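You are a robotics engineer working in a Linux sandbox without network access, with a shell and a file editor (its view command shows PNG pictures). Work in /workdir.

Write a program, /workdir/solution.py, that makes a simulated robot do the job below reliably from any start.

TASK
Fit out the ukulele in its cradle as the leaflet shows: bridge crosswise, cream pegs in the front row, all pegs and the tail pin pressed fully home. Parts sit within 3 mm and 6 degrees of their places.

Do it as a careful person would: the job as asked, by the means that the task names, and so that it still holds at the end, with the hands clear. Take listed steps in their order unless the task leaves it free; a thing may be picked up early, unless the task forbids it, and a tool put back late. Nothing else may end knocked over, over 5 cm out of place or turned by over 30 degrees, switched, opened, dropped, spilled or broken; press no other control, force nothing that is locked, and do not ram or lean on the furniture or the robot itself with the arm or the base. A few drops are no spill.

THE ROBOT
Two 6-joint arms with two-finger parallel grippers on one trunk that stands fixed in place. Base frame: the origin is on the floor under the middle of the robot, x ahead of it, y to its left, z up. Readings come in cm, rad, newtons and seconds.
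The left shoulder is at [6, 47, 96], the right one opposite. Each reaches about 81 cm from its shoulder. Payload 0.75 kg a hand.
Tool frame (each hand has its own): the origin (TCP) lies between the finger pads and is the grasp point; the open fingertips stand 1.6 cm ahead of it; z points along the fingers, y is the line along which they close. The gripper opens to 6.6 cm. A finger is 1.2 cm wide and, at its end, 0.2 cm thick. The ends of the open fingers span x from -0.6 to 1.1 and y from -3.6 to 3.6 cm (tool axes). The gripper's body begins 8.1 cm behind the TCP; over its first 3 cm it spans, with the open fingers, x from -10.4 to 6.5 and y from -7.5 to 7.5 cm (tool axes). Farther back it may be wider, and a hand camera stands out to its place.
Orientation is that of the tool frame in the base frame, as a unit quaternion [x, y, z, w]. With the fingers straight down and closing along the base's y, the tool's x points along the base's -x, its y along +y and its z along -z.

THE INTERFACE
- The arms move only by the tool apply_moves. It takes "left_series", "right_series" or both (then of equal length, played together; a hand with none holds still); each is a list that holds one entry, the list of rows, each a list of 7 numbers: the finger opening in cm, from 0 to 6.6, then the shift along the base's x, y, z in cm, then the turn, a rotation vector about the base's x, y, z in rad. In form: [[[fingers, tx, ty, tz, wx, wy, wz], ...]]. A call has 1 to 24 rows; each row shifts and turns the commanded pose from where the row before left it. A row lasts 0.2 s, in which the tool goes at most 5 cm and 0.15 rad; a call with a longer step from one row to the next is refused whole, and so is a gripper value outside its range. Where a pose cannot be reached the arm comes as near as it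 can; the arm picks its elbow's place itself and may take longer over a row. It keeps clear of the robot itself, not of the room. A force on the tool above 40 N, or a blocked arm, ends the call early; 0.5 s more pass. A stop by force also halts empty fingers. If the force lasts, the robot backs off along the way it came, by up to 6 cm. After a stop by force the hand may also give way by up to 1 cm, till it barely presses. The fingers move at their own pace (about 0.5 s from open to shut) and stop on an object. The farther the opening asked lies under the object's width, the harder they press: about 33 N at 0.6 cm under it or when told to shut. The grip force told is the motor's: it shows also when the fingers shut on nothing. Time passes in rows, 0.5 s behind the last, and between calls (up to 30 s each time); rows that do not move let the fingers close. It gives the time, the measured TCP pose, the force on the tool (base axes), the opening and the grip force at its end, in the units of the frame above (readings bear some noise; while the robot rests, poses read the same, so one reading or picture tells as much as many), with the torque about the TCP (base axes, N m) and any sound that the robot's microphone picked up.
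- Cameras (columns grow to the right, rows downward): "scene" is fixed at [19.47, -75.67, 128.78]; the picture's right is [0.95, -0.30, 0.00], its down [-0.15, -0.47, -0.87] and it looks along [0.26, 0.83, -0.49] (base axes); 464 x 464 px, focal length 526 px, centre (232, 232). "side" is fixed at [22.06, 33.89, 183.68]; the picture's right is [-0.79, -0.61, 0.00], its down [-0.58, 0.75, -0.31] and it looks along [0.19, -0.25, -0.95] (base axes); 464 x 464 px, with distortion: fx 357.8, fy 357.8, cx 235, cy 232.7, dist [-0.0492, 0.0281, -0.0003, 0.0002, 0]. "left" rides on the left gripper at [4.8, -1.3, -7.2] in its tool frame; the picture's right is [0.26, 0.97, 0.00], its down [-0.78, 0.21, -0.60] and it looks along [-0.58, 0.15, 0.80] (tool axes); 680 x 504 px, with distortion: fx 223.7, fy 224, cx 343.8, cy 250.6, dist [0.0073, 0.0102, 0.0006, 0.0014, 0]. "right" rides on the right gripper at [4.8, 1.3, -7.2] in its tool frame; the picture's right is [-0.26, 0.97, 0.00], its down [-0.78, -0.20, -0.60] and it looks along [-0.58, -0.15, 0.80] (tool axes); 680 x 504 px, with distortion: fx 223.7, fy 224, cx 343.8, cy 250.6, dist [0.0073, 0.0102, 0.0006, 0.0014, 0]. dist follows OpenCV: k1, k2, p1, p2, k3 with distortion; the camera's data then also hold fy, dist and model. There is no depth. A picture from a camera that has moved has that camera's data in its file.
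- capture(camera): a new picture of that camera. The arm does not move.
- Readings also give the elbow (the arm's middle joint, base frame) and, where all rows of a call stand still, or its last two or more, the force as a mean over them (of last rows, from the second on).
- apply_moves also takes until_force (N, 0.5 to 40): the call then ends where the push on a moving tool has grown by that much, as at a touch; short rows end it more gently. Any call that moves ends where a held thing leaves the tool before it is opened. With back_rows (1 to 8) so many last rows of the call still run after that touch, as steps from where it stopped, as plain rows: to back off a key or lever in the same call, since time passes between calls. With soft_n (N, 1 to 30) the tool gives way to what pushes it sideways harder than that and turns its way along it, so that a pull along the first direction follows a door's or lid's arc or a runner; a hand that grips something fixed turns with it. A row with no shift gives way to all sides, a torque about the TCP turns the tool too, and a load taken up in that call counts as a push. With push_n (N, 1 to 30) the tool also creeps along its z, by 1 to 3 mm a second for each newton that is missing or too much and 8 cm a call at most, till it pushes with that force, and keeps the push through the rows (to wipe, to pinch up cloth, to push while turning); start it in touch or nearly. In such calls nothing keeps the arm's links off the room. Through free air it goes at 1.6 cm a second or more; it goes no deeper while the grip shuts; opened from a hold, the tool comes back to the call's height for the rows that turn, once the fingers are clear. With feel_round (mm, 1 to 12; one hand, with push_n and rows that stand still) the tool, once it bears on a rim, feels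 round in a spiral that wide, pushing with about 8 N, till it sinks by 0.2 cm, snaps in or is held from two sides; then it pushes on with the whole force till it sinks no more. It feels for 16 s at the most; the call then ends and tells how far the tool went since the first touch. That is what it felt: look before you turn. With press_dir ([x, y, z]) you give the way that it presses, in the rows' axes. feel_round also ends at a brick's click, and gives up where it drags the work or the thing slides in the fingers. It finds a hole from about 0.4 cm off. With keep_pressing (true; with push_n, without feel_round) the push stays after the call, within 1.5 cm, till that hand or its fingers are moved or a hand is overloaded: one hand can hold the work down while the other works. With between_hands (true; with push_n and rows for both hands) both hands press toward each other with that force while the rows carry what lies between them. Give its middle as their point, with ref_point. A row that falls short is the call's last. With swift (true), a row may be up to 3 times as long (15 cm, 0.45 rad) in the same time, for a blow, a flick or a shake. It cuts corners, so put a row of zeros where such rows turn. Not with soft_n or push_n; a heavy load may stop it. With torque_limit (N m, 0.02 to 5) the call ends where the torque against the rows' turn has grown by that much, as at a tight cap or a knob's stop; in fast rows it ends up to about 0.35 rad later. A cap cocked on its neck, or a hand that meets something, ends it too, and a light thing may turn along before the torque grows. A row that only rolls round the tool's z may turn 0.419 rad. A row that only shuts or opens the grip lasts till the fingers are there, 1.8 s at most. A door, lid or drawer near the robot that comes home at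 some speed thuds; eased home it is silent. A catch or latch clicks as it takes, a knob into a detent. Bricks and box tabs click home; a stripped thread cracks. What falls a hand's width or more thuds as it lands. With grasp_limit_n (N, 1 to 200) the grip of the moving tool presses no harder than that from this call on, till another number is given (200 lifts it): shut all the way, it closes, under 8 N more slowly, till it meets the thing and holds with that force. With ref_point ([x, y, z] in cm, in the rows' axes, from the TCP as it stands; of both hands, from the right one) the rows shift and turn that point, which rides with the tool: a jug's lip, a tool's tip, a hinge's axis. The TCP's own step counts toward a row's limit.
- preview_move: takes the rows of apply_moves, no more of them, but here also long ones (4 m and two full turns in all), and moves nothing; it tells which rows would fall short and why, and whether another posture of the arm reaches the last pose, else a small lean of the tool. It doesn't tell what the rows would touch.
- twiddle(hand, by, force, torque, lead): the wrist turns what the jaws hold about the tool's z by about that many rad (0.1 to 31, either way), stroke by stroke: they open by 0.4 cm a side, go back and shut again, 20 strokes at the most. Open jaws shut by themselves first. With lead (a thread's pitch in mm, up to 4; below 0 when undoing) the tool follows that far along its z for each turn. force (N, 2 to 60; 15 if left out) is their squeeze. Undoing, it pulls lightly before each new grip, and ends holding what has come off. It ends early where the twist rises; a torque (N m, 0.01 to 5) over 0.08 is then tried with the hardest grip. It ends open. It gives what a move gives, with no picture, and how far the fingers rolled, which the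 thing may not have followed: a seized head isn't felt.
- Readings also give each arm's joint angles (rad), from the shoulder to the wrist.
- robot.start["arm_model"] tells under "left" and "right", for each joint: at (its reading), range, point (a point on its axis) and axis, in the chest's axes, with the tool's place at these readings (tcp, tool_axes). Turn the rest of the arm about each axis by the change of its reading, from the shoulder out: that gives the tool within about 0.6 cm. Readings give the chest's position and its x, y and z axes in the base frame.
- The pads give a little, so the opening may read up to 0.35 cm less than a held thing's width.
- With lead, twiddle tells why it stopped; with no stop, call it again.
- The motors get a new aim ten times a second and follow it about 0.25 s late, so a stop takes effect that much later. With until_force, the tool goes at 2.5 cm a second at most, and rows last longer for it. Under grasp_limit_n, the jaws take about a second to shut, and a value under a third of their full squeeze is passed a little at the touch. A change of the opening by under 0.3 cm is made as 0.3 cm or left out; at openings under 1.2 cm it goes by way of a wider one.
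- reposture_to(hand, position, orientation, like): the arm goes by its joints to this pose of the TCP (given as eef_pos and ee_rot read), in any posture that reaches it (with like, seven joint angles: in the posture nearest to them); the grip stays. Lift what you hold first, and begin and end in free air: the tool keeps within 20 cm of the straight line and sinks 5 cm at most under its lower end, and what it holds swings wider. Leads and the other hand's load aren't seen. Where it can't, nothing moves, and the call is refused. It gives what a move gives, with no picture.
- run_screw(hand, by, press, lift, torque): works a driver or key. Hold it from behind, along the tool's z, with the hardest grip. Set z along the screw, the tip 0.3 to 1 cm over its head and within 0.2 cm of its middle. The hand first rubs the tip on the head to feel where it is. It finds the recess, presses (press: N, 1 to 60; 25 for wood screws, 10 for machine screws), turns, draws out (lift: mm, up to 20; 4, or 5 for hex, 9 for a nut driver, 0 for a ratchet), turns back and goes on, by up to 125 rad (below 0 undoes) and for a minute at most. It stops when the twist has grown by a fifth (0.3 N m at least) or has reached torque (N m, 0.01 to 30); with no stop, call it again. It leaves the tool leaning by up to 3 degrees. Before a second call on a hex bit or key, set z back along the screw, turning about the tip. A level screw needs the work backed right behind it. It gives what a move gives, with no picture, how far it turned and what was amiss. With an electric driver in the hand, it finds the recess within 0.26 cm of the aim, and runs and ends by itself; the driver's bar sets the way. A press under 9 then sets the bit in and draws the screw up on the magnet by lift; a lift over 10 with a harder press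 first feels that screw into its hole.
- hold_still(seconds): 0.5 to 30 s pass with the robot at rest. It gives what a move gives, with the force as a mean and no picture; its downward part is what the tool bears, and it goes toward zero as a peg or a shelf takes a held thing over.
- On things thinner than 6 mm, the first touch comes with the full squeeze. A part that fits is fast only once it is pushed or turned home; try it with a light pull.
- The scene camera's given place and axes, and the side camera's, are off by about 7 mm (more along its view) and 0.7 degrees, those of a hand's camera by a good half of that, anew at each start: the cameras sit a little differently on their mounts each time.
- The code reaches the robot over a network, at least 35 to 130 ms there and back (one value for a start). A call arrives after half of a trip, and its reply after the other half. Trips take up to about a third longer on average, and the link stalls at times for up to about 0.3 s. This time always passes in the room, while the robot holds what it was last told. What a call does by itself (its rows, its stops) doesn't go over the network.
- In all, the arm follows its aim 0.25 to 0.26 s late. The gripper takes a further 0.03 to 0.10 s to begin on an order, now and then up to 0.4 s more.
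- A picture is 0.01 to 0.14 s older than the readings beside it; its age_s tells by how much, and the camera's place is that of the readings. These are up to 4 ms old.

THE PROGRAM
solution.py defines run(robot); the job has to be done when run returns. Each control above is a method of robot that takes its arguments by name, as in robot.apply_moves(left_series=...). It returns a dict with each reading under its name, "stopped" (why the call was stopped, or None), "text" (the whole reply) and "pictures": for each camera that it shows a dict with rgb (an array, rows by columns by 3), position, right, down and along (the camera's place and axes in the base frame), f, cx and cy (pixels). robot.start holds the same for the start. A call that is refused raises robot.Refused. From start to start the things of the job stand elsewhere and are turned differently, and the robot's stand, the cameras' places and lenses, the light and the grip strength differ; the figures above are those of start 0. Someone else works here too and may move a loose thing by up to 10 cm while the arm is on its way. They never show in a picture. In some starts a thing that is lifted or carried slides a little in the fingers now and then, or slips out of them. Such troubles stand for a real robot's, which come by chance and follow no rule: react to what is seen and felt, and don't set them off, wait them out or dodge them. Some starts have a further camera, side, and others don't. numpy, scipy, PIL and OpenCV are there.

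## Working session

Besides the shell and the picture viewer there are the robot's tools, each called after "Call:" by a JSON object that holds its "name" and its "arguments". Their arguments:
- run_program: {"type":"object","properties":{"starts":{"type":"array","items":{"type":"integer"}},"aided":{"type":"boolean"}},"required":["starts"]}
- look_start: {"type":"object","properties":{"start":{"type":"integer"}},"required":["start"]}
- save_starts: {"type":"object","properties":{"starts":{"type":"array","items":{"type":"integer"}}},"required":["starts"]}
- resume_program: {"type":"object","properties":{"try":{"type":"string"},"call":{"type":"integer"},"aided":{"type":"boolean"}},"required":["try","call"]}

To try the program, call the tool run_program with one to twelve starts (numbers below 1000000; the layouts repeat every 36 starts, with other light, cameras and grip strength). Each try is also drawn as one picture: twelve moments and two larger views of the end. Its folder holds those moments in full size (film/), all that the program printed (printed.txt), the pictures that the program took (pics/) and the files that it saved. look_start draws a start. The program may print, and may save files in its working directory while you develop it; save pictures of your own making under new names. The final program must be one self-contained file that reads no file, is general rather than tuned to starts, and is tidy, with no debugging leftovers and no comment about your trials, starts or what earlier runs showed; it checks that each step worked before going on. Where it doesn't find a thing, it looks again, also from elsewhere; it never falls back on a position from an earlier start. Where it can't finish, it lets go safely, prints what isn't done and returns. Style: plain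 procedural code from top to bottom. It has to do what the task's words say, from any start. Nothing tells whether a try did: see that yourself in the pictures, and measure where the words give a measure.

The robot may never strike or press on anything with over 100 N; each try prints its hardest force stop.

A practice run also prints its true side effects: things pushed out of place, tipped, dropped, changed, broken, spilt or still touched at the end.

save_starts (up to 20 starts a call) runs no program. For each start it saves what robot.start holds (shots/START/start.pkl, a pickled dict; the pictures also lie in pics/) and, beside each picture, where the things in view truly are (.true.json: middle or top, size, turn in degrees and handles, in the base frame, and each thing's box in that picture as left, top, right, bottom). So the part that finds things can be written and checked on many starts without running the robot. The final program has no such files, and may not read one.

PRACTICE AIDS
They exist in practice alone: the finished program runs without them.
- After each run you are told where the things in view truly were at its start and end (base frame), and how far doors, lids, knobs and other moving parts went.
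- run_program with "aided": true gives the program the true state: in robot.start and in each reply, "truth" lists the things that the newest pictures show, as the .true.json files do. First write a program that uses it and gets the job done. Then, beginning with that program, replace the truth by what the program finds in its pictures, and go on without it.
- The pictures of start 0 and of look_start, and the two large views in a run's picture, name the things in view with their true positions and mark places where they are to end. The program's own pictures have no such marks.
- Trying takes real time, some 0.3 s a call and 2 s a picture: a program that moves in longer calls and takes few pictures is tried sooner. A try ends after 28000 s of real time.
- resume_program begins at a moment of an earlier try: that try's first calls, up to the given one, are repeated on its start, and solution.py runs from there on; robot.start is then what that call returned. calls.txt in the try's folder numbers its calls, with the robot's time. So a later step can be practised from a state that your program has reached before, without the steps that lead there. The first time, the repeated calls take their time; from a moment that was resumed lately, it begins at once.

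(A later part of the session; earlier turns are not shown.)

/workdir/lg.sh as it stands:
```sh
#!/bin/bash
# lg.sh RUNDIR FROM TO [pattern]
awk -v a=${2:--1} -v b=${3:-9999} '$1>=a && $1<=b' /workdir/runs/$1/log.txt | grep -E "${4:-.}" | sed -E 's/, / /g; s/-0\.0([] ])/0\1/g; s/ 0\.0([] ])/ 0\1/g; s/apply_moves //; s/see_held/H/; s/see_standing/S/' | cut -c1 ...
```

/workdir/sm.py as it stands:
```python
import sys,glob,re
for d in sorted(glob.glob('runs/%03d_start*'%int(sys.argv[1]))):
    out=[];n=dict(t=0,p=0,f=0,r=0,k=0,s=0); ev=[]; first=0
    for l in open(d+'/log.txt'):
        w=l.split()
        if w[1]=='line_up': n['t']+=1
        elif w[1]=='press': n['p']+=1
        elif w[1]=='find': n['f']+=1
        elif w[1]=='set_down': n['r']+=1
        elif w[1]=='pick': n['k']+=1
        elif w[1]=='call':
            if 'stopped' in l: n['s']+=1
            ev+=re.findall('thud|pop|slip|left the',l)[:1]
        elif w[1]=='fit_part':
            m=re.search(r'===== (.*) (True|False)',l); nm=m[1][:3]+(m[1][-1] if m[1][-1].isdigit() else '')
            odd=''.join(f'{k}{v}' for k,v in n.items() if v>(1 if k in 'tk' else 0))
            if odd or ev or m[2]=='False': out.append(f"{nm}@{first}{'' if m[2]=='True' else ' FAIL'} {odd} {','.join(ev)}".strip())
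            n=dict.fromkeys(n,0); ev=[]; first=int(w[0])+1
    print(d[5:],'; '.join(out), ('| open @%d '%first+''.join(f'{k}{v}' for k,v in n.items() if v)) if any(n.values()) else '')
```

Call:
{"name": "run_program", "arguments": {"starts": [3,5,0,15]}}

```text
start 3: the program ran to its end; ended at 2380 s after 1000 calls; force stops 3, the hardest at 41 N; side effects: uke peg1 on the floor; uke peg2 on the floor; uke peg5 on the floor; uke tailpin on the floor; picture: runs/020_start3/film.png
truly, at the start (base frame, cm): round soundboard middle [55.8, 35.8, 74.9], turned 69.0 degrees; cream bone saddle middle [39.0, 28.5, 75.4], turned -90.0 degrees; black string nut middle [43.5, 18.9, 74.9], turned -2.0 degrees; dark fretboard middle [42.5, -8.1, 75.1], turned -83.0 degrees; shell medallion middle [35.0, 4.2, 74.7], turned -10.0 degrees; shell medallion middle [40.9, 11.4, 74.7], turned -102.0 degrees; cream tuning peg middle [37.0, -30.5, 76.3], turned -90.0 degrees; cream tuning peg middle [37.0, -35.5, 76.3], turned -90.0 degrees; cream tuning peg middle [37.0, -40.5, 76.3], turned -90.0 degrees; cream tuning peg middle [37.0, -45.5, 76.3], turned -90.0 degrees; black tuning peg middle [42.5, -30.5, 76.3], turned -90.0 degrees; black tuning peg middle [42.5, -35.5, 76.3], turned -90.0 degrees; black tuning peg middle [42.5, -40.5, 76.3], turned -90.0 degrees; black tuning peg middle [42.5, -45.5, 76.3], turned -90.0 degrees; brass tail pin middle [39.7, -50.5, 76.0], turned -90.0 degrees; ukulele body middle [56.0, -10.7, 76.9], turned -90.0 degrees
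truly, at the end (base frame, cm): round soundboard middle [55.8, 35.8, 74.9], turned 69.0 degrees; cream bone saddle middle [39.0, 28.5, 75.4], turned -90.0 degrees; black string nut middle [56.0, -24.3, 78.1], turned -90.0 degrees; dark fretboard middle [42.5, -8.1, 75.1], turned -83.0 degrees; shell medallion middle [35.0, 4.2, 74.7], turned -10.0 degrees; shell medallion middle [58.8, -0.9, 77.9], turned -104.0 degrees; cream tuning peg middle [32.7, -27.4, 0.7], turned 92.0 degrees; cream tuning peg middle [25.7, -39.1, 0.7], turned 68.0 degrees; cream tuning peg middle [37.0, -40.5, 76.3], turned -90.0 degrees; cream tuning peg middle [37.0, -45.5, 76.3], turned -90.0 degrees; black tuning peg middle [47.6, -15.8, 0.7], turned 45.0 degrees; black tuning peg middle [38.4, -33.6, 76.5], turned -110.0 degrees; black tuning peg middle [42.5, -40.5, 76.3], turned -90.0 degrees; black tuning peg middle [58.3, -37.0, 78.4], turned 165.0 degrees; brass tail pin middle [31.3, -16.9, 0.9], turned 119.0 degrees
Not done: soundboard, fretboard, saddle, tail pin, medallion 2, black peg 1, black peg 2, black peg 3, cream peg 1, cream peg 2, cream peg 3, cream peg 4
319 looks 996 calls 2380 s; wall 2433

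start 5: the program ran to its end; ended at 1711 s after 1003 calls; force stops 2, the hardest at 52 N; side effects: none; picture: runs/020_start5/film.png
truly, at the start (base frame, cm): round soundboard middle [54.9, 35.9, 74.9], turned -77.0 degrees; cream bone saddle middle [39.0, 28.5, 75.4], turned -90.0 degrees; black string nut middle [45.0, 32.2, 74.9], turned 78.0 degrees; dark fretboard middle [40.5, -12.9, 75.0], turned -100.0 degrees; shell medallion middle [34.4, 17.2, 74.7], turned 146.0 degrees; shell medallion middle [42.8, 4.0, 74.7], turned 73.0 degrees; cream tuning peg middle [37.0, -30.5, 76.3], turned -90.0 degrees; cream tuning peg middle [37.0, -35.5, 76.3], turned -90.0 degrees; cream tuning peg middle [37.0, -40.5, 76.3], turned -90.0 degrees; cream tuning peg middle [37.0, -45.5, 76.3], turned -90.0 degrees; black tuning peg middle [42.5, -30.5, 76.3], turned -90.0 degrees; black tuning peg middle [42.5, -35.5, 76.3], turned -90.0 degrees; black tuning peg middle [42.5, -40.5, 76.3], turned -90.0 degrees; black tuning peg middle [42.5, -45.5, 76.3], turned -90.0 degrees; brass tail pin middle [39.7, -50.5, 76.0], turned -90.0 degrees; ukulele body middle [56.0, -10.7, 76.9], turned -90.0 degrees
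truly, at the end (base frame, cm): round soundboard middle [54.9, 35.9, 74.9], turned -77.0 degrees; cream bone saddle middle [39.0, 28.5, 75.4], turned -90.0 degrees; black string nut middle [56.0, -24.3, 78.1], turned -90.0 degrees; dark fretboard middle [40.5, -12.8, 75.0], turned -100.0 degrees; shell medallion middle [34.4, 17.2, 74.7], turned 146.0 degrees; shell medallion middle [58.8, -0.9, 77.9], turned 104.0 degrees; cream tuning peg middle [53.7, -27.9, 78.4], turned -167.0 degrees; cream tuning peg middle [53.6, -30.9, 78.4], turned -18.0 degrees; cream tuning peg middle [37.0, -40.5, 76.3], turned -90.0 degrees; cream tuning peg middle [53.6, -36.9, 78.4], turned -154.0 degrees; black tuning peg middle [49.7, -34.2, 74.7], turned -8.0 degrees; black tuning peg middle [58.2, -30.9, 78.4], turned 14.0 degrees; black tuning peg middle [42.5, -40.5, 76.3], turned -90.0 degrees; black tuning peg middle [58.2, -36.9, 78.4], turned 19.0 degrees; brass tail pin middle [40.7, -44.1, 76.7], turned -15.0 degrees
Not done: soundboard, fretboard, saddle, tail pin, medallion 2, black peg 1, black peg 3, cream peg 3
213 looks 1003 calls 1711 s; wall 1993

start 0: the program ran to its end; ended at 2188 s after 1024 calls; force stops 1, the hardest at 40 N; side effects: uke peg8 on the floor; picture: runs/020_start0/film.png
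truly, at the start (base frame, cm): round soundboard middle [57.1, 50.2, 74.9], turned 24.0 degrees; cream bone saddle middle [44.0, 43.5, 75.4], turned -90.0 degrees; black string nut middle [44.7, 30.6, 74.9], turned -119.0 degrees; dark fretboard middle [46.8, 6.0, 75.2], turned -92.0 degrees; shell medallion middle [38.5, 27.2, 74.7], turned 134.0 degrees; shell medallion middle [40.4, 20.6, 74.7], turned 155.0 degrees; cream tuning peg middle [42.0, -15.5, 76.3], turned -90.0 degrees; cream tuning peg middle [42.0, -20.5, 76.3], turned -90.0 degrees; cream tuning peg middle [42.0, -25.5, 76.3], turned -90.0 degrees; cream tuning peg middle [42.0, -30.5, 76.3], turned -90.0 degrees; black tuning peg middle [47.5, -15.5, 76.3], turned -90.0 degrees; black tuning peg middle [47.5, -20.5, 76.3], turned -90.0 degrees; black tuning peg middle [47.5, -25.5, 76.3], turned -90.0 degrees; black tuning peg middle [47.5, -30.5, 76.3], turned -90.0 degrees; brass tail pin middle [44.7, -35.5, 76.0], turned -90.0 degrees
truly, at the end (base frame, cm): round soundboard middle [57.1, 50.2, 74.9], turned 24.0 degrees; cream bone saddle middle [44.0, 43.5, 75.4], turned -90.0 degrees; black string nut middle [51.4, -6.2, 74.4], turned 90.0 degrees; dark fretboard middle [46.8, 6.0, 75.2], turned -92.0 degrees; shell medallion middle [38.5, 27.2, 74.7], turned 134.0 degrees; shell medallion middle [63.7, 14.0, 77.9], turned 91.0 degrees; cream tuning peg middle [58.7, -13.0, 78.4], turned -50.0 degrees; cream tuning peg middle [58.7, -16.0, 78.4], turned -26.0 degrees; cream tuning peg middle [42.0, -25.5, 76.3], turned -90.0 degrees; cream tuning peg middle [58.7, -21.9, 78.4], turned 62.0 degrees; black tuning peg middle [63.3, -13.0, 78.4], turned 150.0 degrees; black tuning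 peg middle [63.3, -16.0, 78.4], turned -163.0 degrees; black tuning peg middle [47.5, -25.5, 76.3], turned -90.0 degrees; black tuning peg middle [49.0, -7.6, 0.7], turned -123.0 degrees; brass tail pin middle [60.9, 30.9, 78.0], turned -109.0 degrees
Not done: soundboard, fretboard, nut, saddle, medallion 2, black peg 3, black peg 4, cream peg 3
316 looks 1024 calls 2188 s; wall 2304

start 15: the program ran to its end; ended at 2194 s after 1066 calls; force stops 1, the hardest at 40 N; side effects: uke peg1 on the floor; picture: runs/020_start15/film.png
truly, at the start (base frame, cm): round soundboard middle [48.1, 33.4, 74.9], turned -132.0 degrees; cream bone saddle middle [34.0, 23.5, 75.4], turned -90.0 degrees; black string nut middle [32.1, 5.4, 74.9], turned 111.0 degrees; dark fretboard middle [37.9, -13.8, 74.9], turned -90.0 degrees; shell medallion middle [35.5, 0.0, 74.7], turned -25.0 degrees; shell medallion middle [55.7, 17.8, 74.7], turned -132.0 degrees; cream tuning peg middle [32.0, -35.5, 76.3], turned -90.0 degrees; cream tuning peg middle [32.0, -40.5, 76.3], turned -90.0 degrees; cream tuning peg middle [32.0, -45.5, 76.3], turned -90.0 degrees; cream tuning peg middle [32.0, -50.5, 76.3], turned -90.0 degrees; black tuning peg middle [37.5, -35.5, 76.3], turned -90.0 degrees; black tuning peg middle [37.5, -40.5, 76.3], turned -90.0 degrees; black tuning peg middle [37.5, -45.5, 76.3], turned -90.0 degrees; black tuning peg middle [37.5, -50.5, 76.3], turned -90.0 degrees; brass tail pin middle [34.7, -55.5, 76.0], turned -90.0 degrees; ukulele body middle [51.0, -15.7, 76.9], turned -90.0 degrees
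truly, at the end (base frame, cm): round soundboard middle [48.1, 33.4, 74.9], turned -132.0 degrees; cream bone saddle middle [34.0, 23.5, 75.4], turned -90.0 degrees; black string nut middle [29.3, 7.8, 74.4], turned 29.0 degrees; dark fretboard middle [37.9, -13.8, 74.9], turned -90.0 degrees; shell medallion middle [35.5, 0.0, 74.7], turned -25.0 degrees; shell medallion middle [53.7, -6.0, 77.9], turned -93.0 degrees; cream tuning peg middle [-34.1, -37.3, 0.7], turned 96.0 degrees; cream tuning peg middle [48.7, -36.0, 78.4], turned 116.0 degrees; cream tuning peg middle [32.0, -45.5, 76.3], turned -90.0 degrees; cream tuning peg middle [48.6, -32.9, 78.4], turned -135.0 degrees; black tuning peg middle [53.0, -33.3, 78.5], turned 159.0 degrees; black tuning peg middle [37.5, -39.4, 76.5], turned -91.0 degrees; black tuning peg middle [37.5, -45.5, 76.3], turned -90.0 degrees; black tuning peg middle [53.2, -35.9, 78.4], turned 44.0 degrees; brass tail pin middle [51.1, 10.8, 78.0], turned 108.0 degrees
Not done: soundboard, fretboard, nut, saddle, medallion 2, black peg 1, black peg 3, black peg 4, cream peg 3, cream peg 4
274 looks 1066 calls 2194 s; wall 2342
```

```bash
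cd /workdir; python3 sm.py 20; for s in 3 0; do echo == $s; ./lg.sh 020_start$s -1 999 'DROP|pick|find|set_down|fit_part|heard|stopped|enter' | grep -v "False 0 calls" | W=140 cut -c1-140; done
```

```text
020_start0 nut@0 FAIL p2f2r2k8s1; tai@53 p1f2r2k5s1 left the; med1@84 f1k2; bla1@95 p1f1k2 thud; bla2@110 f2k3; bla4@149 FAIL f3r2k3 thud,thud; cre1@231 f9k10; cre2@261 p1f4k5; cre4@285 p1f2k3 
020_start15 nut@0 FAIL f6k10; tai@33 p1f2r1k7s1 left the; med1@66 t2f1k2s1; bla1@81 FAIL t8p6f1k2; bla2@132 t2f1k2; bla4@148 FAIL f9k10; cre1@167 f4k5 thud,thud; cre2@238 t2f1k2; cre4@255 FAIL f9k10 
020_start3 nut@0 f1r2k5; tai@35 FAIL f3r2k6s3 thud,thud; med1@97 f1k2; bla1@108 FAIL f3r1k4 thud,thud; bla2@158 FAIL f1; bla4@195 f1k2; cre1@207 FAIL f2 thud; cre2@252 FAIL f1 thud,thud; cre4@289 FAIL f1 
020_start5 nut@0 t2f1r1k4; tai@30 FAIL f1; med1@35 t11f1r1k4s1; bla1@79 FAIL f2k3s1; bla2@91 t11f1r1k3; bla4@132 f1k3; cre1@156 f1k2; cre2@182 f1k2; cre4@198 p1f1k2 
== 3
8 DROP nut
8 pick nut False left cost 0.23 w 0.8 tilt 10.0 True
9 find nut True [46.33 21.66 74.39] 90.0
13 pick nut True left cost 16.65 w 3.6 tilt 10.0 True
16 set_down True [41.36 15.36 74.39] [41.24 15.44 74.31] 90.68 uku 0.81/82 nut 0.97/87 nut 0.97/87
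20 pick nut True left cost 10.29 w 3.6 tilt 55.0 True
23 set_down True [42.0 6.0 73.99] [42.1 5.75 75.08] 2.83 uku 0.35/79 nut 0.97/112 nut 0.97/112
25 pick nut False right cost 0.32 w 0.8 tilt 25.94 False
28 pick nut True right cost 0.96 w 0.8 tilt 30.94 False
32 enter ----- nut True 19
34 fit_part ===== nut True 127 calls; now 144 t 274.3 cpu 48.57 wall 318.64
37 DROP tail pin
37 pick tail pin False right cost 0.21 w 1.8 tilt 10.0 True
38 find tail pin True [49.73 -51.19 74.64] 85.34
40 pick tail pin False right cost 10.46 w 1.8 tilt 60.0 True
45 find tail pin True [47.74 -56.11 74.62] 86.09
49 pick tail pin True right cost 6.14 w 1.8 tilt 55.0 True
52 set_down True [34.0 -2.0 73.99] [33.83 -2.11 75.64] 2.28 uku 0.39/147 tai 0.89/124 tai 0.89/124
53 pick tail pin False left cost 0.01 w 1.8 tilt 10.01 False
57 pick tail pin True right cost 15.54 w 1.8 tilt 42.0 True
57 call 226 {'stopped': 'stopped in row 21 (right hand): the force on the tool passed its limit at 40 N (the readings are from after the sto
58 call 229 {'stopped': 'stopped in row 7 (right hand): the force on the tool passed its limit at 40 N (the readings are from after the stop
59 call 232 {'stopped': 'stopped in row 7 (right hand): the force on the tool passed its limit at 41 N (the readings are from after the stop
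59 call 234 {'heard': 'thud'}
59 call 235 {'heard': 'thud'}
60 set_down False [34.35 -6.35 74.64] [35.57 -5.92 80.08] 79.52 uku 0.00/0 tai 0.04/2 tai 0.04/2
61 pick tail pin False left cost 5.49 w 1.8 tilt 45.0 False
96 find tail pin False
96 fit_part ===== tail pin False 200 calls; now 344 t 815.1 cpu 170.8 wall 830.25
98 DROP medallion 1
98 pick medallion 1 False right cost 3.45 w 2.8 tilt 39.04 False
99 find medallion 1 True [41.24 11.74 74.0] 0.01
102 pick medallion 1 True right cost 3.21 w 2.8 tilt 39.04 False
106 enter ----- medallion 1 True 12
107 fit_part ===== medallion 1 True 55 calls; now 399 t 915.4 cpu 181.16 wall 913.54
109 DROP black peg 1
109 pick black peg 1 False right cost 0.04 w 1.6 tilt 10.04 False
110 find black peg 1 True [47.21 -29.17 77.89] 179.99
114 pick black peg 1 True right cost 33.77 w 1.6 tilt 57.0 True
116 call 436 {'heard': 'thud thud'}
117 set_down False [33.5 -2.0 74.5] [34.49 -1.77 84.83] 83.11 uku 0.77/196 bla 0.08/9 bla 0.08/9
118 pick black peg 1 False right cost 7.9 w 1.6 tilt 60.03 False
119 find black peg 1 True [31.41 -4.49 78.45] 175.37
122 pick black peg 1 False left cost 20.38 w 1.6 tilt -37.0 True
122 call 459 {'heard': 'thud thud thud thud'}
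157 find black peg 1 False
157 fit_part ===== black peg 1 False 159 calls; now 558 t 1334.1 cpu 278.99 wall 1353.56
159 DROP black peg 2
159 pick black peg 2 False right cost 0.05 w 1.6 tilt 10.04 False
194 find black peg 2 False
194 fit_part ===== black peg 2 False 97 calls; now 655 t 1556.8 cpu 317.72 wall 1576.82
196 DROP black peg 4
196 pick black peg 4 False right cost 0.09 w 1.6 tilt 10.05 False
197 find black peg 4 True [52.7 -41.35 74.5] 84.2
200 pick black peg 4 True right cost 7.67 w 1.6 tilt 55.0 False
204 enter ----- black peg 4 True 10
205 call 699 {'heard': 'snap'}
206 fit_part ===== black peg 4 True 48 calls; now 703 t 1646.6 cpu 327.86 wall 1659.08
214 find cream peg 1 True [37.36 -31.11 74.4] 0.02
216 call 734 {'heard': 'thud'}
216 DROP cream peg 1
216 pick cream peg 1 False right cost 0.11 w 1.6 tilt 10.06 False
251 find cream peg 1 False
251 fit_part ===== cream peg 1 False 119 calls; now 822 t 1947.1 cpu 394.31 wall 1941.72
253 call 833 {'heard': 'thud'}
253 call 834 {'heard': 'thud'}
253 DROP cream peg 2
253 pick cream peg 2 False right cost 0.17 w 1.6 tilt 10.06 False
288 find cream peg 2 False
288 fit_part ===== cream peg 2 False 98 calls; now 920 t 2203.9 cpu 465.46 wall 2246.68
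318 find cream peg 4 False
318 fit_part ===== cream peg 4 False 75 calls; now 995 t 2374.7 cpu 487.14 wall 2430.36
== 0
8 DROP nut
8 pick nut False left cost 3.5 w 3.6 tilt 25.0 True
9 find nut True [46.17 29.18 74.42] 90.0
13 pick nut True left cost 14.68 w 3.6 tilt 55.0 True
16 set_down True [40.0 -6.0 74.02] [39.98 -5.88 73.95] 4.83 uku 0.25/2 nut 0.99/109 nut 0.99/109
19 pick nut True right cost 3.11 w 0.8 tilt 36.0 False
22 call 103 {'stopped': 'stopped in row 2 (right hand): the force on the tool passed its limit at 40 N (the readings are from after the stop
23 enter ----- nut True 21
37 pick nut False right cost 11.44 w 0.8 tilt 35.97 False
40 pick nut False right cost 5.29 w 3.6 tilt 15.0 True
41 find nut True [61.02 -9.43 78.14] 89.38
43 pick nut False right cost 13.23 w 3.6 tilt -40.0 True
47 pick nut True right cost 5.69 w 3.6 tilt -20.0 True
50 set_down True [52.0 -6.0 74.01] [51.67 -5.94 74.34] 16.92 uku 0.88/213 nut 0.83/60 nut 0.83/60
51 pick nut False right cost 8.1 w 0.8 tilt 40.97 False
52 fit_part ===== nut False 182 calls; now 200 t 424.4 cpu 58.93 wall 446.89
55 DROP tail pin
55 pick tail pin False right cost 0.03 w 1.8 tilt 10.0 True
56 find tail pin True [45.36 -40.42 74.66] 83.09
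59 pick tail pin False right cost 5.62 w 1.8 tilt 45.0 True
63 pick tail pin True right cost 4.53 w 1.8 tilt 50.0 True
63 call 240 {'stopped': 'stopped in row 8 (right hand): the held thing left the tool; the commanded pose is now the measured one' 'stopped i
63 set_down False [38.0 -4.0 74.02] [43.51 -44.12 81.71] 80.22 
64 find tail pin True [48.4 -44.58 74.68] 84.43
68 pick tail pin True right cost 8.34 w 1.8 tilt 60.0 True
71 set_down True [38.0 -4.0 74.02] [37.95 -4.02 74.37] 1.81 uku 0.50/29 tai 0.87/99 tai 0.87/99
74 pick tail pin True left cost 0.01 w 1.8 tilt 10.06 False
78 enter ----- tail pin True 11
82 call 315 {'heard': 'snap'}
83 fit_part ===== tail pin True 119 calls; now 319 t 675.6 cpu 94.5 wall 679.58
85 DROP medallion 1
85 pick medallion 1 False left cost 0.93 w 2.8 tilt 29.04 False
86 find medallion 1 True [41.23 20.12 74.02] 0.01
89 pick medallion 1 True left cost 0.92 w 2.8 tilt 29.06 False
93 enter ----- medallion 1 True 9
94 fit_part ===== medallion 1 True 47 calls; now 366 t 758.0 cpu 102.74 wall 756.5
96 call 380 {'heard': 'thud'}
96 DROP black peg 1
96 pick black peg 1 False right cost 0.47 w 1.6 tilt 30.07 False
97 find black peg 1 True [55.04 -11.36 74.54] 83.53
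100 pick black peg 1 True right cost 8.3 w 1.6 tilt 55.06 False
104 enter ----- black peg 1 True 11
108 call 424 {'heard': 'snap'}
109 fit_part ===== black peg 1 True 62 calls; now 428 t 873.2 cpu 112.16 wall 875.26
111 DROP black peg 2
111 pick black peg 2 False right cost 0.26 w 1.6 tilt 25.04 False
133 find black peg 2 True [47.2 -24.29 75.77] 0.04
135 pick black peg 2 False right cost 0.34 w 1.6 tilt 25.02 False
139 find black peg 2 True [46.76 -19.23 76.28] 83.18
142 pick black peg 2 True right cost 7.19 w 1.6 tilt 55.0 False
146 enter ----- black peg 2 True 14
147 call 537 {'heard': 'snap'}
148 fit_part ===== black peg 2 True 113 calls; now 541 t 1112.4 cpu 151.59 wall 1112.44
150 DROP black peg 4
150 pick black peg 4 False right cost 0.17 w 1.6 tilt 15.03 False
156 find black peg 4 True [47.21 -27.25 79.55] 146.07
160 pick black peg 4 True right cost 14.23 w 1.6 tilt 42.0 True
163 set_down False [40.0 5.5 74.53] None None bla 0.50/19 bla 0.51/32 bla 0.00/0
188 find black peg 4 True [39.13 14.59 74.53] 81.69
192 pick black peg 4 True left cost 6.44 w 1.6 tilt 60.0 True
194 call 687 {'heard': 'thud'}
194 call 688 {'heard': 'thud'}
195 set_down False [40.0 6.0 74.02] None None bla 0.34/28 bla 0.25/17 bla 0.22/13
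230 find black peg 4 False
230 fit_part ===== black peg 4 False 232 calls; now 773 t 1655.4 cpu 259.5 wall 1681.36
232 DROP cream peg 1
232 pick cream peg 1 False right cost 0.08 w 1.6 tilt 20.0 False
233 find cream peg 1 True [42.44 -15.68 74.42] 0.04
234 pick cream peg 1 False right cost 0.08 w 1.6 tilt 20.0 False
235 find cream peg 1 True [42.46 -15.68 74.42] 0.02
237 pick cream peg 1 False right cost 0.08 w 1.6 tilt 20.0 False
238 find cream peg 1 True [42.42 -15.67 74.42] 0.02
239 pick cream peg 1 False right cost 0.08 w 1.6 tilt 20.02 False
240 find cream peg 1 True [42.46 -15.68 74.42] 0.01
241 pick cream peg 1 False right cost 0.08 w 1.6 tilt 20.02 False
242 find cream peg 1 True [42.43 -15.68 74.42] 0.0
243 pick cream peg 1 False right cost 0.08 w 1.6 tilt 20.02 False
244 find cream peg 1 True [42.44 -15.65 74.42] 0.01
245 pick cream peg 1 False right cost 0.08 w 1.6 tilt 20.02 False
246 find cream peg 1 True [42.45 -15.68 74.43] 0.01
247 pick cream peg 1 False right cost 0.08 w 1.6 tilt 20.02 False
248 find cream peg 1 True [42.43 -15.66 74.43] 0.03
249 pick cream peg 1 False right cost 0.08 w 1.6 tilt 20.02 False
251 find cream peg 1 True [41.74 -16.33 75.77] 0.01
254 pick cream peg 1 True right cost 0.08 w 1.6 tilt 20.02 False
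258 enter ----- cream peg 1 True 11
259 call 850 {'heard': 'snap'}
260 fit_part ===== cream peg 1 True 81 calls; now 854 t 1836.9 cpu 287.88 wall 1858.71
262 DROP cream peg 2
262 pick cream peg 2 False right cost 0.02 w 1.6 tilt 15.02 False
263 find cream peg 2 True [42.34 -20.67 74.42] 0.02
264 pick cream peg 2 False right cost 0.03 w 1.6 tilt 15.03 False
265 find cream peg 2 True [42.32 -20.67 74.42] 0.02
266 pick cream peg 2 False right cost 0.03 w 1.6 tilt 15.03 False
267 find cream peg 2 True [42.33 -20.67 74.42] 0.03
268 pick cream peg 2 False right cost 0.03 w 1.6 tilt 15.03 False
272 find cream peg 2 True [40.11 -21.89 76.27] 84.77
275 pick cream peg 2 True right cost 6.07 w 1.6 tilt 55.03 False
279 enter ----- cream peg 2 True 12
283 call 928 {'heard': 'snap'}
284 fit_part ===== cream peg 2 True 78 calls; now 932 t 1988.1 cpu 310.73 wall 2041.14
286 DROP cream peg 4
286 pick cream peg 4 False right cost 0.04 w 1.6 tilt 10.03 False
288 find cream peg 4 True [41.07 -33.1 76.27] 85.2
290 pick cream peg 4 False right cost 6.6 w 1.6 tilt 60.03 False
303 find cream peg 4 True [45.01 -32.7 76.27] 83.83
306 pick cream peg 4 True right cost 5.61 w 1.6 tilt 55.03 False
310 enter ----- cream peg 4 True 6
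314 call 1018 {'heard': 'snap'}
315 fit_part ===== cream peg 4 True 90 calls; now 1022 t 2179.4 cpu 349.4 wall 2296.01
```

```bash
cd /workdir; for d in runs/01[5-9]_start*; do grep -B0 -A6 -E "pick .* False (left|right)" $d/log.txt | grep -E "pick|find" | sed -E 's/, / /g' | awk -v d=${d:5} '{print d, $0}' | cut -c1-120 | grep -v medallion | head -6; done; for s in 5 15; do echo == $s; ./lg.sh 020_start$s -1 999 'DROP|pick|find|set_down|fit_part|heard|stopped|enter' | grep -v "False 0 calls" | grep -v DROP| cut -c1-110 | awk '{k=$2$3$4$5$6; if (c[k]++<3) print}'; done
```

```text
016_start3 91 pick cream peg 2 False right cost 0.24 w 1.6 tilt 9.83 False
016_start3 92 find cream peg 2 True [36.77 -35.43 74.4] 0.05
016_start3 95 pick cream peg 2 True right cost 0.18 w 1.6 tilt 9.84 False
017_start0 50 pick tail pin False left cost 0.01 w 1.8 tilt 15.05 False
017_start0 55 find tail pin True [38.02 -3.92 74.01] 0.01
017_start0 56 pick tail pin False left cost 0.01 w 1.8 tilt 15.05 False
017_start0 61 find tail pin True [38.03 -3.93 74.01] 0.01
017_start0 64 pick tail pin True left cost 0.01 w 1.8 tilt 15.05 False
017_start15 16 pick fretboard False left cost 45.09 w 4.2 tilt -0.0 True
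017_start15 23 find fretboard True [37.52 -11.97 74.54] 13.02
017_start15 25 pick fretboard False right cost 0.03 w 4.2 tilt 10.07 False
017_start15 27 pick fretboard False left cost 40.26 w 4.2 tilt 5.0 True
017_start15 34 find fretboard True [37.49 -12.03 74.57] 12.8
017_start15 51 pick saddle False left cost 1.86 w 0.4 tilt 36.03 False
017_start3 7 pick soundboard False left cost 3.41 w 1.8 tilt 23.18 False
017_start3 10 pick soundboard True left cost 4.14 w 5.4 tilt 43.09 False
017_start3 16 pick fretboard False right cost 0.13 w 4.2 tilt 20.09 False
017_start3 21 pick nut True left cost 0.28 w 0.8 tilt 10.0 True
017_start3 67 pick tail pin False right cost 1.91 w 1.8 tilt 45.0 True
017_start3 72 find tail pin True [33.84 -2.18 73.98] 0.0
018_start0 37 pick saddle False left cost 1.55 w 0.4 tilt 11.73 False
018_start0 38 find saddle True [44.06 43.51 74.51] 0.07
018_start0 41 pick saddle True left cost 1.79 w 0.4 tilt 11.75 False
018_start0 150 pick cream peg 4 False right cost 0.03 w 1.6 tilt 10.02 False
018_start0 151 find cream peg 4 True [42.15 -30.58 74.42] 0.02
018_start0 154 pick cream peg 4 True right cost 0.04 w 1.6 tilt 10.02 False
018_start29 16 pick fretboard False right cost 0.46 w 4.2 tilt 24.92 False
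018_start29 17 find fretboard True [39.99 -10.59 74.79] 1.88
018_start29 20 pick fretboard True right cost 0.45 w 4.2 tilt 24.95 False
018_start8 73 pick tail pin False left cost 1.96 w 1.8 tilt 49.96 False
018_start8 76 pick tail pin True left cost 0.01 w 1.8 tilt 14.97 False
019_start1 15 pick fretboard False left cost 8.8 w 4.2 tilt 39.31 False
019_start1 18 pick fretboard True right cost 11.38 w 4.2 tilt 39.26 False
019_start1 189 pick tail pin False left cost 0.01 w 1.8 tilt 15.05 False
019_start1 192 find tail pin True [40.1 1.53 73.96] 0.0
019_start1 195 pick tail pin True left cost 0.01 w 1.8 tilt 15.06 False
019_start10 29 pick nut False right cost 0.62 w 0.8 tilt 10.94 False
019_start10 30 find nut True [43.65 2.22 74.0] 0.01
019_start10 33 pick nut True right cost 0.68 w 0.8 tilt 15.94 False
019_start11 68 pick tail pin False left cost 0.01 w 1.8 tilt 15.02 False
019_start11 103 find tail pin True [34.75 -9.08 74.65] 81.99
019_start11 105 pick tail pin False right cost 3.49 w 1.8 tilt 50.0 True
019_start11 122 find tail pin True [34.42 -10.33 74.65] 82.0
019_start11 124 pick tail pin False right cost 4.1 w 1.8 tilt 55.0 True
019_start11 159 find tail pin False
019_start2 57 pick nut False right cost 6.35 w 0.8 tilt 36.04 False
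019_start2 60 find nut True [47.8 1.91 74.06] 0.01
019_start2 63 pick nut True right cost 8.52 w 0.8 tilt 36.04 False
== 5
8 pick nut False left cost 0.23 w 0.8 tilt 5.0 True
9 find nut True [43.86 32.92 74.42] 90.0
13 pick nut True left cost 17.2 w 3.6 tilt 15.0 True
16 set_down True [41.36 15.36 74.42] [41.24 15.34 74.64] 92.27 uku 0.33/49 nut 0.95/84 nut 0.95/84
18 pick nut False left cost 14.82 w 3.6 tilt 10.0 True
21 pick nut True right cost 10.25 w 3.6 tilt -40.88 False
27 enter ----- nut True 36
29 fit_part ===== nut True 115 calls; now 132 t 270.6 cpu 63.4 wall 320.27
32 pick tail pin False right cost 0.24 w 1.8 tilt 10.0 True
33 find tail pin True [41.56 -42.08 76.41] 86.3
34 fit_part ===== tail pin False 20 calls; now 152 t 322.5 cpu 87.26 wall 383.69
36 pick medallion 1 False right cost 2.6 w 2.8 tilt 38.95 False
37 find medallion 1 True [41.76 4.46 75.42] 180.0
39 pick medallion 1 False right cost 23.8 w 2.8 tilt -40.0 True
42 pick medallion 1 True right cost 2.43 w 2.8 tilt 38.95 False
48 call 228 {'stopped': 'stopped in row 2 (right hand): the force on the tool passed its limit at 40 N (the re
67 enter ----- medallion 1 False 199
70 set_down False [41.65 4.48 74.02] [41.73 4.49 74.38] 0.67 med 0.20/30 med 0.59/49 med 0.41/81
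73 pick medallion 1 True right cost 2.47 w 2.8 tilt 38.98 False
77 enter ----- medallion 1 True 9
78 fit_part ===== medallion 1 True 285 calls; now 437 t 746.7 cpu 149.6 wall 863.46
80 pick black peg 1 False right cost 0.05 w 1.6 tilt 10.0 False
84 find black peg 1 True [42.3 -39.72 75.77] 0.01
85 pick black peg 1 False right cost 0.07 w 1.6 tilt 9.99 False
88 call 472 {'stopped': 'stopped in row 1 (right hand): the force on the tool passed its limit at 52 N (the re
88 pick black peg 1 False right cost 47.15 w 1.6 tilt 3.0 True
89 find black peg 1 True [47.23 -36.2 74.52] 84.62
90 fit_part ===== black peg 1 False 43 calls; now 480 t 849.1 cpu 186.99 wall 969.58
92 pick black peg 2 False right cost 0.08 w 1.6 tilt 9.99 False
93 find black peg 2 True [52.38 -40.2 74.54] 83.45
96 pick black peg 2 True right cost 6.87 w 1.6 tilt -45.03 False
119 enter ----- black peg 2 False 176
122 set_down True [52.38 -40.23 74.52] [52.24 -40.25 74.47] 80.01 uku 0.33/47 bla 0.75/42 bla 0.75/42
125 pick black peg 2 True right cost 6.47 w 1.6 tilt 60.03 False
129 enter ----- black peg 2 True 10
130 call 730 {'heard': 'snap'}
131 fit_part ===== black peg 2 True 254 calls; now 734 t 1173.9 cpu 211.8 wall 1416.06
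133 pick black peg 4 False right cost 0.33 w 1.6 tilt 5.01 False
144 find black peg 4 True [49.74 -35.42 74.54] 83.12
146 pick black peg 4 False right cost 9.06 w 1.6 tilt 60.03 False
149 pick black peg 4 True right cost 5.79 w 1.6 tilt 55.03 False
153 enter ----- black peg 4 True 9
154 call 804 {'heard': 'snap'}
155 fit_part ===== black peg 4 True 74 calls; now 808 t 1320.9 cpu 233.52 wall 1581.29
157 pick cream peg 1 False right cost 0.15 w 1.6 tilt 10.02 False
172 find cream peg 1 True [38.36 -30.75 76.26] 84.6
175 pick cream peg 1 True right cost 5.8 w 1.6 tilt 54.95 False
179 enter ----- cream peg 1 True 13
180 call 884 {'heard': 'snap'}
181 fit_part ===== cream peg 1 True 80 calls; now 888 t 1478.0 cpu 265.1 wall 1739.11
183 pick cream peg 2 False right cost 0.16 w 1.6 tilt 10.02 False
188 find cream peg 2 True [35.4 -32.64 76.26] 85.87
191 pick cream peg 2 True right cost 6.36 w 1.6 tilt -35.04 False
195 enter ----- cream peg 2 True 10
196 call 940 {'heard': 'snap'}
197 fit_part ===== cream peg 2 True 56 calls; now 944 t 1589.0 cpu 283.87 wall 1853.25
199 pick cream peg 4 False right cost 0.31 w 1.6 tilt 10.01 False
200 find cream peg 4 True [57.05 -43.0 74.52] 83.36
203 pick cream peg 4 True right cost 7.49 w 1.6 tilt 55.04 False
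207 enter ----- cream peg 4 True 9
211 call 998 {'heard': 'snap'}
212 fit_part ===== cream peg 4 True 58 calls; now 1002 t 1705.2 cpu 300.46 wall 1988.76
== 15
9 pick nut False right cost 0.01 w 0.8 tilt 11.0 False
10 find nut True [30.06 9.74 74.68] 89.99
12 pick nut False right cost 7.54 w 3.6 tilt 50.99 False
13 find nut True [30.09 9.76 74.68] 90.0
15 pick nut False right cost 7.54 w 3.6 tilt 50.96 False
16 find nut True [30.08 9.76 74.68] 90.0
19 find nut True [30.1 9.76 74.68] 90.0
24 find nut True [30.11 9.74 74.69] 90.0
27 find nut True [30.09 9.75 74.69] 90.0
32 fit_part ===== nut False 151 calls; now 172 t 416.5 cpu 52.33 wall 384.46
34 pick tail pin False right cost 11.03 w 1.8 tilt 50.13 False
35 find tail pin True [34.34 -61.63 77.4] 171.75
37 pick tail pin False right cost 19.31 w 1.8 tilt 52.0 True
40 pick tail pin False right cost 6.86 w 1.8 tilt -45.0 True
45 pick tail pin True right cost 10.64 w 1.8 tilt 55.14 False
45 call 219 {'stopped': 'stopped in row 6 (right hand): the held thing left the tool; the commanded pose is no
46 find tail pin True [33.58 -62.89 74.93] 83.65
50 pick tail pin True right cost 7.57 w 1.8 tilt 60.0 True
53 set_down True [34.0 10.0 74.29] [33.92 9.96 74.6] 1.06 uku 0.46/116 tai 0.92/116 tai 0.92/116
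56 pick tail pin True left cost 0.01 w 1.8 tilt 14.88 False
60 enter ----- tail pin True 13
64 call 303 {'heard': 'snap'}
65 fit_part ===== tail pin True 135 calls; now 307 t 719.8 cpu 109.05 wall 681.84
67 pick medallion 1 False left cost 4.48 w 2.8 tilt 43.95 False
68 find medallion 1 True [55.93 20.23 74.29] 0.01
71 pick medallion 1 True left cost 4.17 w 2.8 tilt 38.94 False
78 call 382 {'stopped': 'stopped in row 2 (left hand): the force on the tool passed its limit at 40 N (the rea
79 enter ----- medallion 1 True 42
80 fit_part ===== medallion 1 True 80 calls; now 387 t 850.4 cpu 135.37 wall 839.51
82 pick black peg 1 False right cost 0.19 w 1.6 tilt 10.13 False
83 find black peg 1 True [37.04 -22.87 74.8] 83.5
86 pick black peg 1 True right cost 6.97 w 1.6 tilt -45.07 False
104 enter ----- black peg 1 True 97
131 fit_part ===== black peg 1 False 231 calls; now 618 t 1201.8 cpu 162.77 wall 1215.35
133 pick black peg 2 False right cost 0.21 w 1.6 tilt 10.06 False
137 find black peg 2 True [36.31 -48.57 76.04] 0.01
140 pick black peg 2 True right cost 0.22 w 1.6 tilt 10.04 False
146 enter ----- black peg 2 True 33
146 call 687 {'heard': 'snap'}
147 fit_part ===== black peg 2 True 73 calls; now 691 t 1316.2 cpu 175.57 wall 1373.54
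148 pick black peg 4 False right cost 0.26 w 1.6 tilt 10.04 False
149 find black peg 4 True [37.09 -49.19 74.69] 0.02
150 pick black peg 4 False right cost 0.24 w 1.6 tilt 10.04 False
151 find black peg 4 True [37.09 -49.16 74.7] 0.01
152 pick black peg 4 False right cost 0.24 w 1.6 tilt 10.04 False
153 find black peg 4 True [37.09 -49.15 74.69] 0.01
166 fit_part ===== black peg 4 False 56 calls; now 747 t 1464.4 cpu 202.59 wall 1523.01
176 find cream peg 1 True [31.48 -34.16 74.69] 0.02
178 call 785 {'heard': 'thud thud'}
178 call 786 {'heard': 'thud thud thud'}
178 pick cream peg 1 False right cost 0.37 w 1.6 tilt 10.04 False
193 find cream peg 1 True [31.44 -47.84 76.04] 0.01
195 pick cream peg 1 False right cost 0.36 w 1.6 tilt 10.04 False
210 find cream peg 1 True [31.41 -47.83 76.04] 0.02
212 pick cream peg 1 False right cost 0.36 w 1.6 tilt 10.04 False
231 pick cream peg 1 True right cost 0.59 w 1.6 tilt 10.01 False
235 enter ----- cream peg 1 True 10
236 call 936 {'heard': 'snap'}
237 fit_part ===== cream peg 1 True 193 calls; now 940 t 1912.9 cpu 310.05 wall 1977.46
239 pick cream peg 2 False right cost 0.44 w 1.6 tilt 9.99 False
243 find cream peg 2 True [31.63 -38.2 76.54] 85.24
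246 pick cream peg 2 True right cost 10.11 w 1.6 tilt -55.01 False
252 enter ----- cream peg 2 True 26
253 call 1003 {'heard': 'snap'}
254 fit_part ===== cream peg 2 True 67 calls; now 1007 t 2023.4 cpu 328.35 wall 2153.58
255 pick cream peg 4 False right cost 0.55 w 1.6 tilt 9.99 False
256 find cream peg 4 True [31.72 -49.22 74.69] 0.01
257 pick cream peg 4 False right cost 0.48 w 1.6 tilt 9.99 False
258 find cream peg 4 True [31.73 -49.25 74.7] 0.01
259 pick cream peg 4 False right cost 0.48 w 1.6 tilt 9.99 False
260 find cream peg 4 True [31.75 -49.26 74.7] 0.01
273 fit_part ===== cream peg 4 False 57 calls; now 1064 t 2184.6 cpu 350.04 wall 2334.57
```

```bash
cd /workdir; ./lg.sh 020_start15 10 16 | cut -c1-150; ./lg.sh 020_start0 19 52 | grep -v sink | cut -c1-150;  rm -f v/a.png; python3 lv.py 020_start15 10 11 12 13 full n=2
```

```text
10 find nut True [30.06 9.74 74.68] 89.99
10 call 46 {'right hand out of reach approached as far as the arm can': "row 7 (row 7: the arm would meet the robot's body; short by 1.0 cm and 0 rad)
11 S True [30.06 9.74 74.68] uku 0.80/90 nut 0.70/42 nut 0.70/42
11 call 49 {'right hand out of reach approached as far as the arm can': "row 4 (row 4: the arm would meet the robot's body; short by 1.3 cm and 0.017 
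12 S True [30.06 9.74 74.68] nut 0.29/9 nut 0.24/7 nut 0.67/43
12 call 51 {'right hand out of reach approached as far as the arm can': "row 3 (row 3: the arm would meet the robot's body; short by 0.4 cm and 0 rad)
12 H -20.97 +39.14 h -0.31 +0.59 r +82.8 -46.8 -48.0 F [1 8 -6] w 0 [-2.09 0 6.94] 
12 pick nut False right cost 7.54 w 3.6 tilt 50.99 False
13 find nut True [30.09 9.76 74.68] 90.0
13 call 68 {'right hand out of reach approached as far as the arm can': "row 7 (row 7: the arm would meet the robot's body; short by 1.1 cm and 0 rad)
14 S True [30.09 9.75 74.68] uku 0.77/81 nut 0.77/47 nut 0.77/47
14 call 71 {'right hand out of reach approached as far as the arm can': "row 4 (row 4: the arm would meet the robot's body; short by 1.7 cm and 0.017 
15 S True [30.09 9.75 74.68] uku 0.77/70 nut 0.71/44 nut 0.71/44
15 call 73 {'right hand out of reach approached as far as the arm can': "row 3 (row 3: the arm would meet the robot's body; short by 0.4 cm and 0 rad)
15 H -21.06 +38.44 h -0.35 +0.58 r +82.6 -47.1 -49.1 F [0 -4 -8] w 0 [-2.44 0 7.04] 
15 pick nut False right cost 7.54 w 3.6 tilt 50.96 False
16 find nut True [30.08 9.76 74.68] 90.0
16 call 90 {'right hand out of reach approached as far as the arm can': "row 7 (row 7: the arm would meet the robot's body; short by 0.5 cm and 0 rad)
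19 H -21.10 +3.44 h -1.02 -0.97 r -0.5 -1.5 +88.4 F [10 9 -10] w 0.68 [1.21 -0.02 2.38] uku 0.79/92 nut 0.65/32 nut 0.67/33
19 pick nut True right cost 3.11 w 0.8 tilt 36.0 False
20 H -0.39 +0.47 h +5.65 +5.75 r -0.1 +1.7 +1.2 F [-16 -17 2] w 0.68 [1.21 -0.02 2.39] uku 0.92/537 nut 0.76/37 nut 0.78/38
21 H -0.03 -0.00 h +1.48 +1.78 r -3.9 +4.0 -0.2 F [-1 0 5] w 0.68 [1.21 -0.03 2.39] uku 0.90/561 nut 0.80/39 nut 0.80/39
22 H -0.23 -0.06 h +0.72 +1.04 r -3.9 +4.2 +0.1 F [-1 1 5] w 0.68 [1.21 -0.03 2.4] uku 0.89/564 nut 0.67/33 nut 0.69/33
22 line_up 4 -0.23 -0.06 h +0.72 +1.04 r -3.9 +4.2 +0.1
22 call 103 {'stopped': 'stopped in row 2 (right hand): the force on the tool passed its limit at 40 N (the readings are from after the stop); the com
23 H +0.06 -0.03 h -0.63 -0.23 r -4.1 +5.5 -0.2 F [-6 -4 2] w 0.68 [1.43 -0.05 2.54] uku 0.87/543 nut 0.44/17 nut 0.92/23
23 enter ----- nut True 21
23 push_in 0 +0.06 -0.03 h -0.63 -0.23 r -4.1 +5.5 -0.2
24 inspect nut False proud 0.2 +0.00 -0.00 h -0.40 -0.40 r 0 +0.0 +0.0 uku 0.94/453 nut 0.08/6 nut 0.52/52
25 inspect nut False proud 0.2 -0.00 -0.00 h -0.40 -0.40 r +0.0 0 +0.0 uku 0.90/276 nut 0.13/4 nut 0.50/28
26 inspect nut True proud -0.35 +0.00 -0.02 h -1.42 -0.95 r +1.9 +7.1 -0.1 uku 0.81/355 nut 0.77/23 nut 0.84/27
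28 press 6
29 inspect nut True proud -0.2 +0.01 -0.11 h -1.02 -0.80 r +10.1 +0.8 -5.6 uku 0.93/592 nut 0.21/8 nut 0.67/26
30 inspect nut False proud 0.2 +0.00 -0.00 h -0.40 -0.40 r +0.0 0 +0.0 uku 0.91/285 nut 0.15/5 nut 0.53/32
31 inspect nut True proud -0.48 -0.01 -0.02 h -1.51 -1.08 r +1.9 +6.6 -0.1 uku 0.81/356 nut 0.87/26
33 press 10
34 inspect nut True proud -0.49 -0.01 -0.13 h -1.38 -1.09 r +14.3 -2.3 -7.3 uku 0.94/607 nut 0.06/2 nut 0.83/29
35 inspect nut False proud 0.2 -0.00 -0.00 h -0.40 -0.40 r 0 0 0 uku 0.91/296 nut 0.00/0 nut 0.32/19
36 inspect nut True proud -0.66 -0.09 -0.04 h -1.63 -1.26 r +5.5 -5.0 -7.6 uku 0.81/355 nut 0.66/19 nut 0.90/27
37 S True [60.98 -9.87 77.71] uku 0.87/444 nut 0.53/40 nut 0.53/40
37 pick nut False right cost 11.44 w 0.8 tilt 35.97 False
39 S False [60.99 -9.86 77.71] nut 0.56/14 nut 0.43/16 nut 0.42/21
40 S False [60.99 -9.86 77.71] nut 0.51/20 nut 0.52/22 nut 0.12/7
40 pick nut False right cost 5.29 w 3.6 tilt 15.0 True
41 find nut True [61.02 -9.43 78.14] 89.38
43 S True [60.82 -9.52 78.21] uku 0.96/302 nut 0.73/57 nut 0.73/57
43 pick nut False right cost 13.23 w 3.6 tilt -40.0 True
45 S True [60.84 -9.5 78.18] uku 0.90/302 nut 0.73/57 nut 0.73/57
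46 S True [60.85 -9.49 78.17] uku 0.93/350 nut 0.75/59 nut 0.75/59
47 H -0.60 -0.42 h +2.28 +3.02 r +62.2 -6.0 -8.7 F [3 2 -8] w 3.48 [0.23 0 2.78] uku 0.91/376 nut 0.51/38 nut 0.53/41
47 pick nut True right cost 5.69 w 3.6 tilt -20.0 True
48 H -9.40 +3.95 h -1.35 -1.01 r +13.7 -2.4 -0.2 F [2 0 5] w 3.48 [0.59 0.04 2.94] uku 0.80/241 nut 0.50/37 nut 0.91/70
49 H -9.38 +3.34 h -2.75 -2.74 r +0.2 +0.1 -0.5 F [-16 -14 4] w 3.48 [0.59 0.04 2.93] uku 0.75/142 uku 0.74/144 nut 0.86/66
50 set_down True [52.0 -6.0 74.01] [51.67 -5.94 74.34] 16.92 uku 0.88/213 nut 0.83/60 nut 0.83/60
51 S True [51.56 -5.25 74.42] nut 0.39/18 nut 0.18/5 nut 0.95/78
51 pick nut False right cost 8.1 w 0.8 tilt 40.97 False
52 fit_part ===== nut False 182 calls; now 200 t 424.4 cpu 58.93 wall 446.89
```

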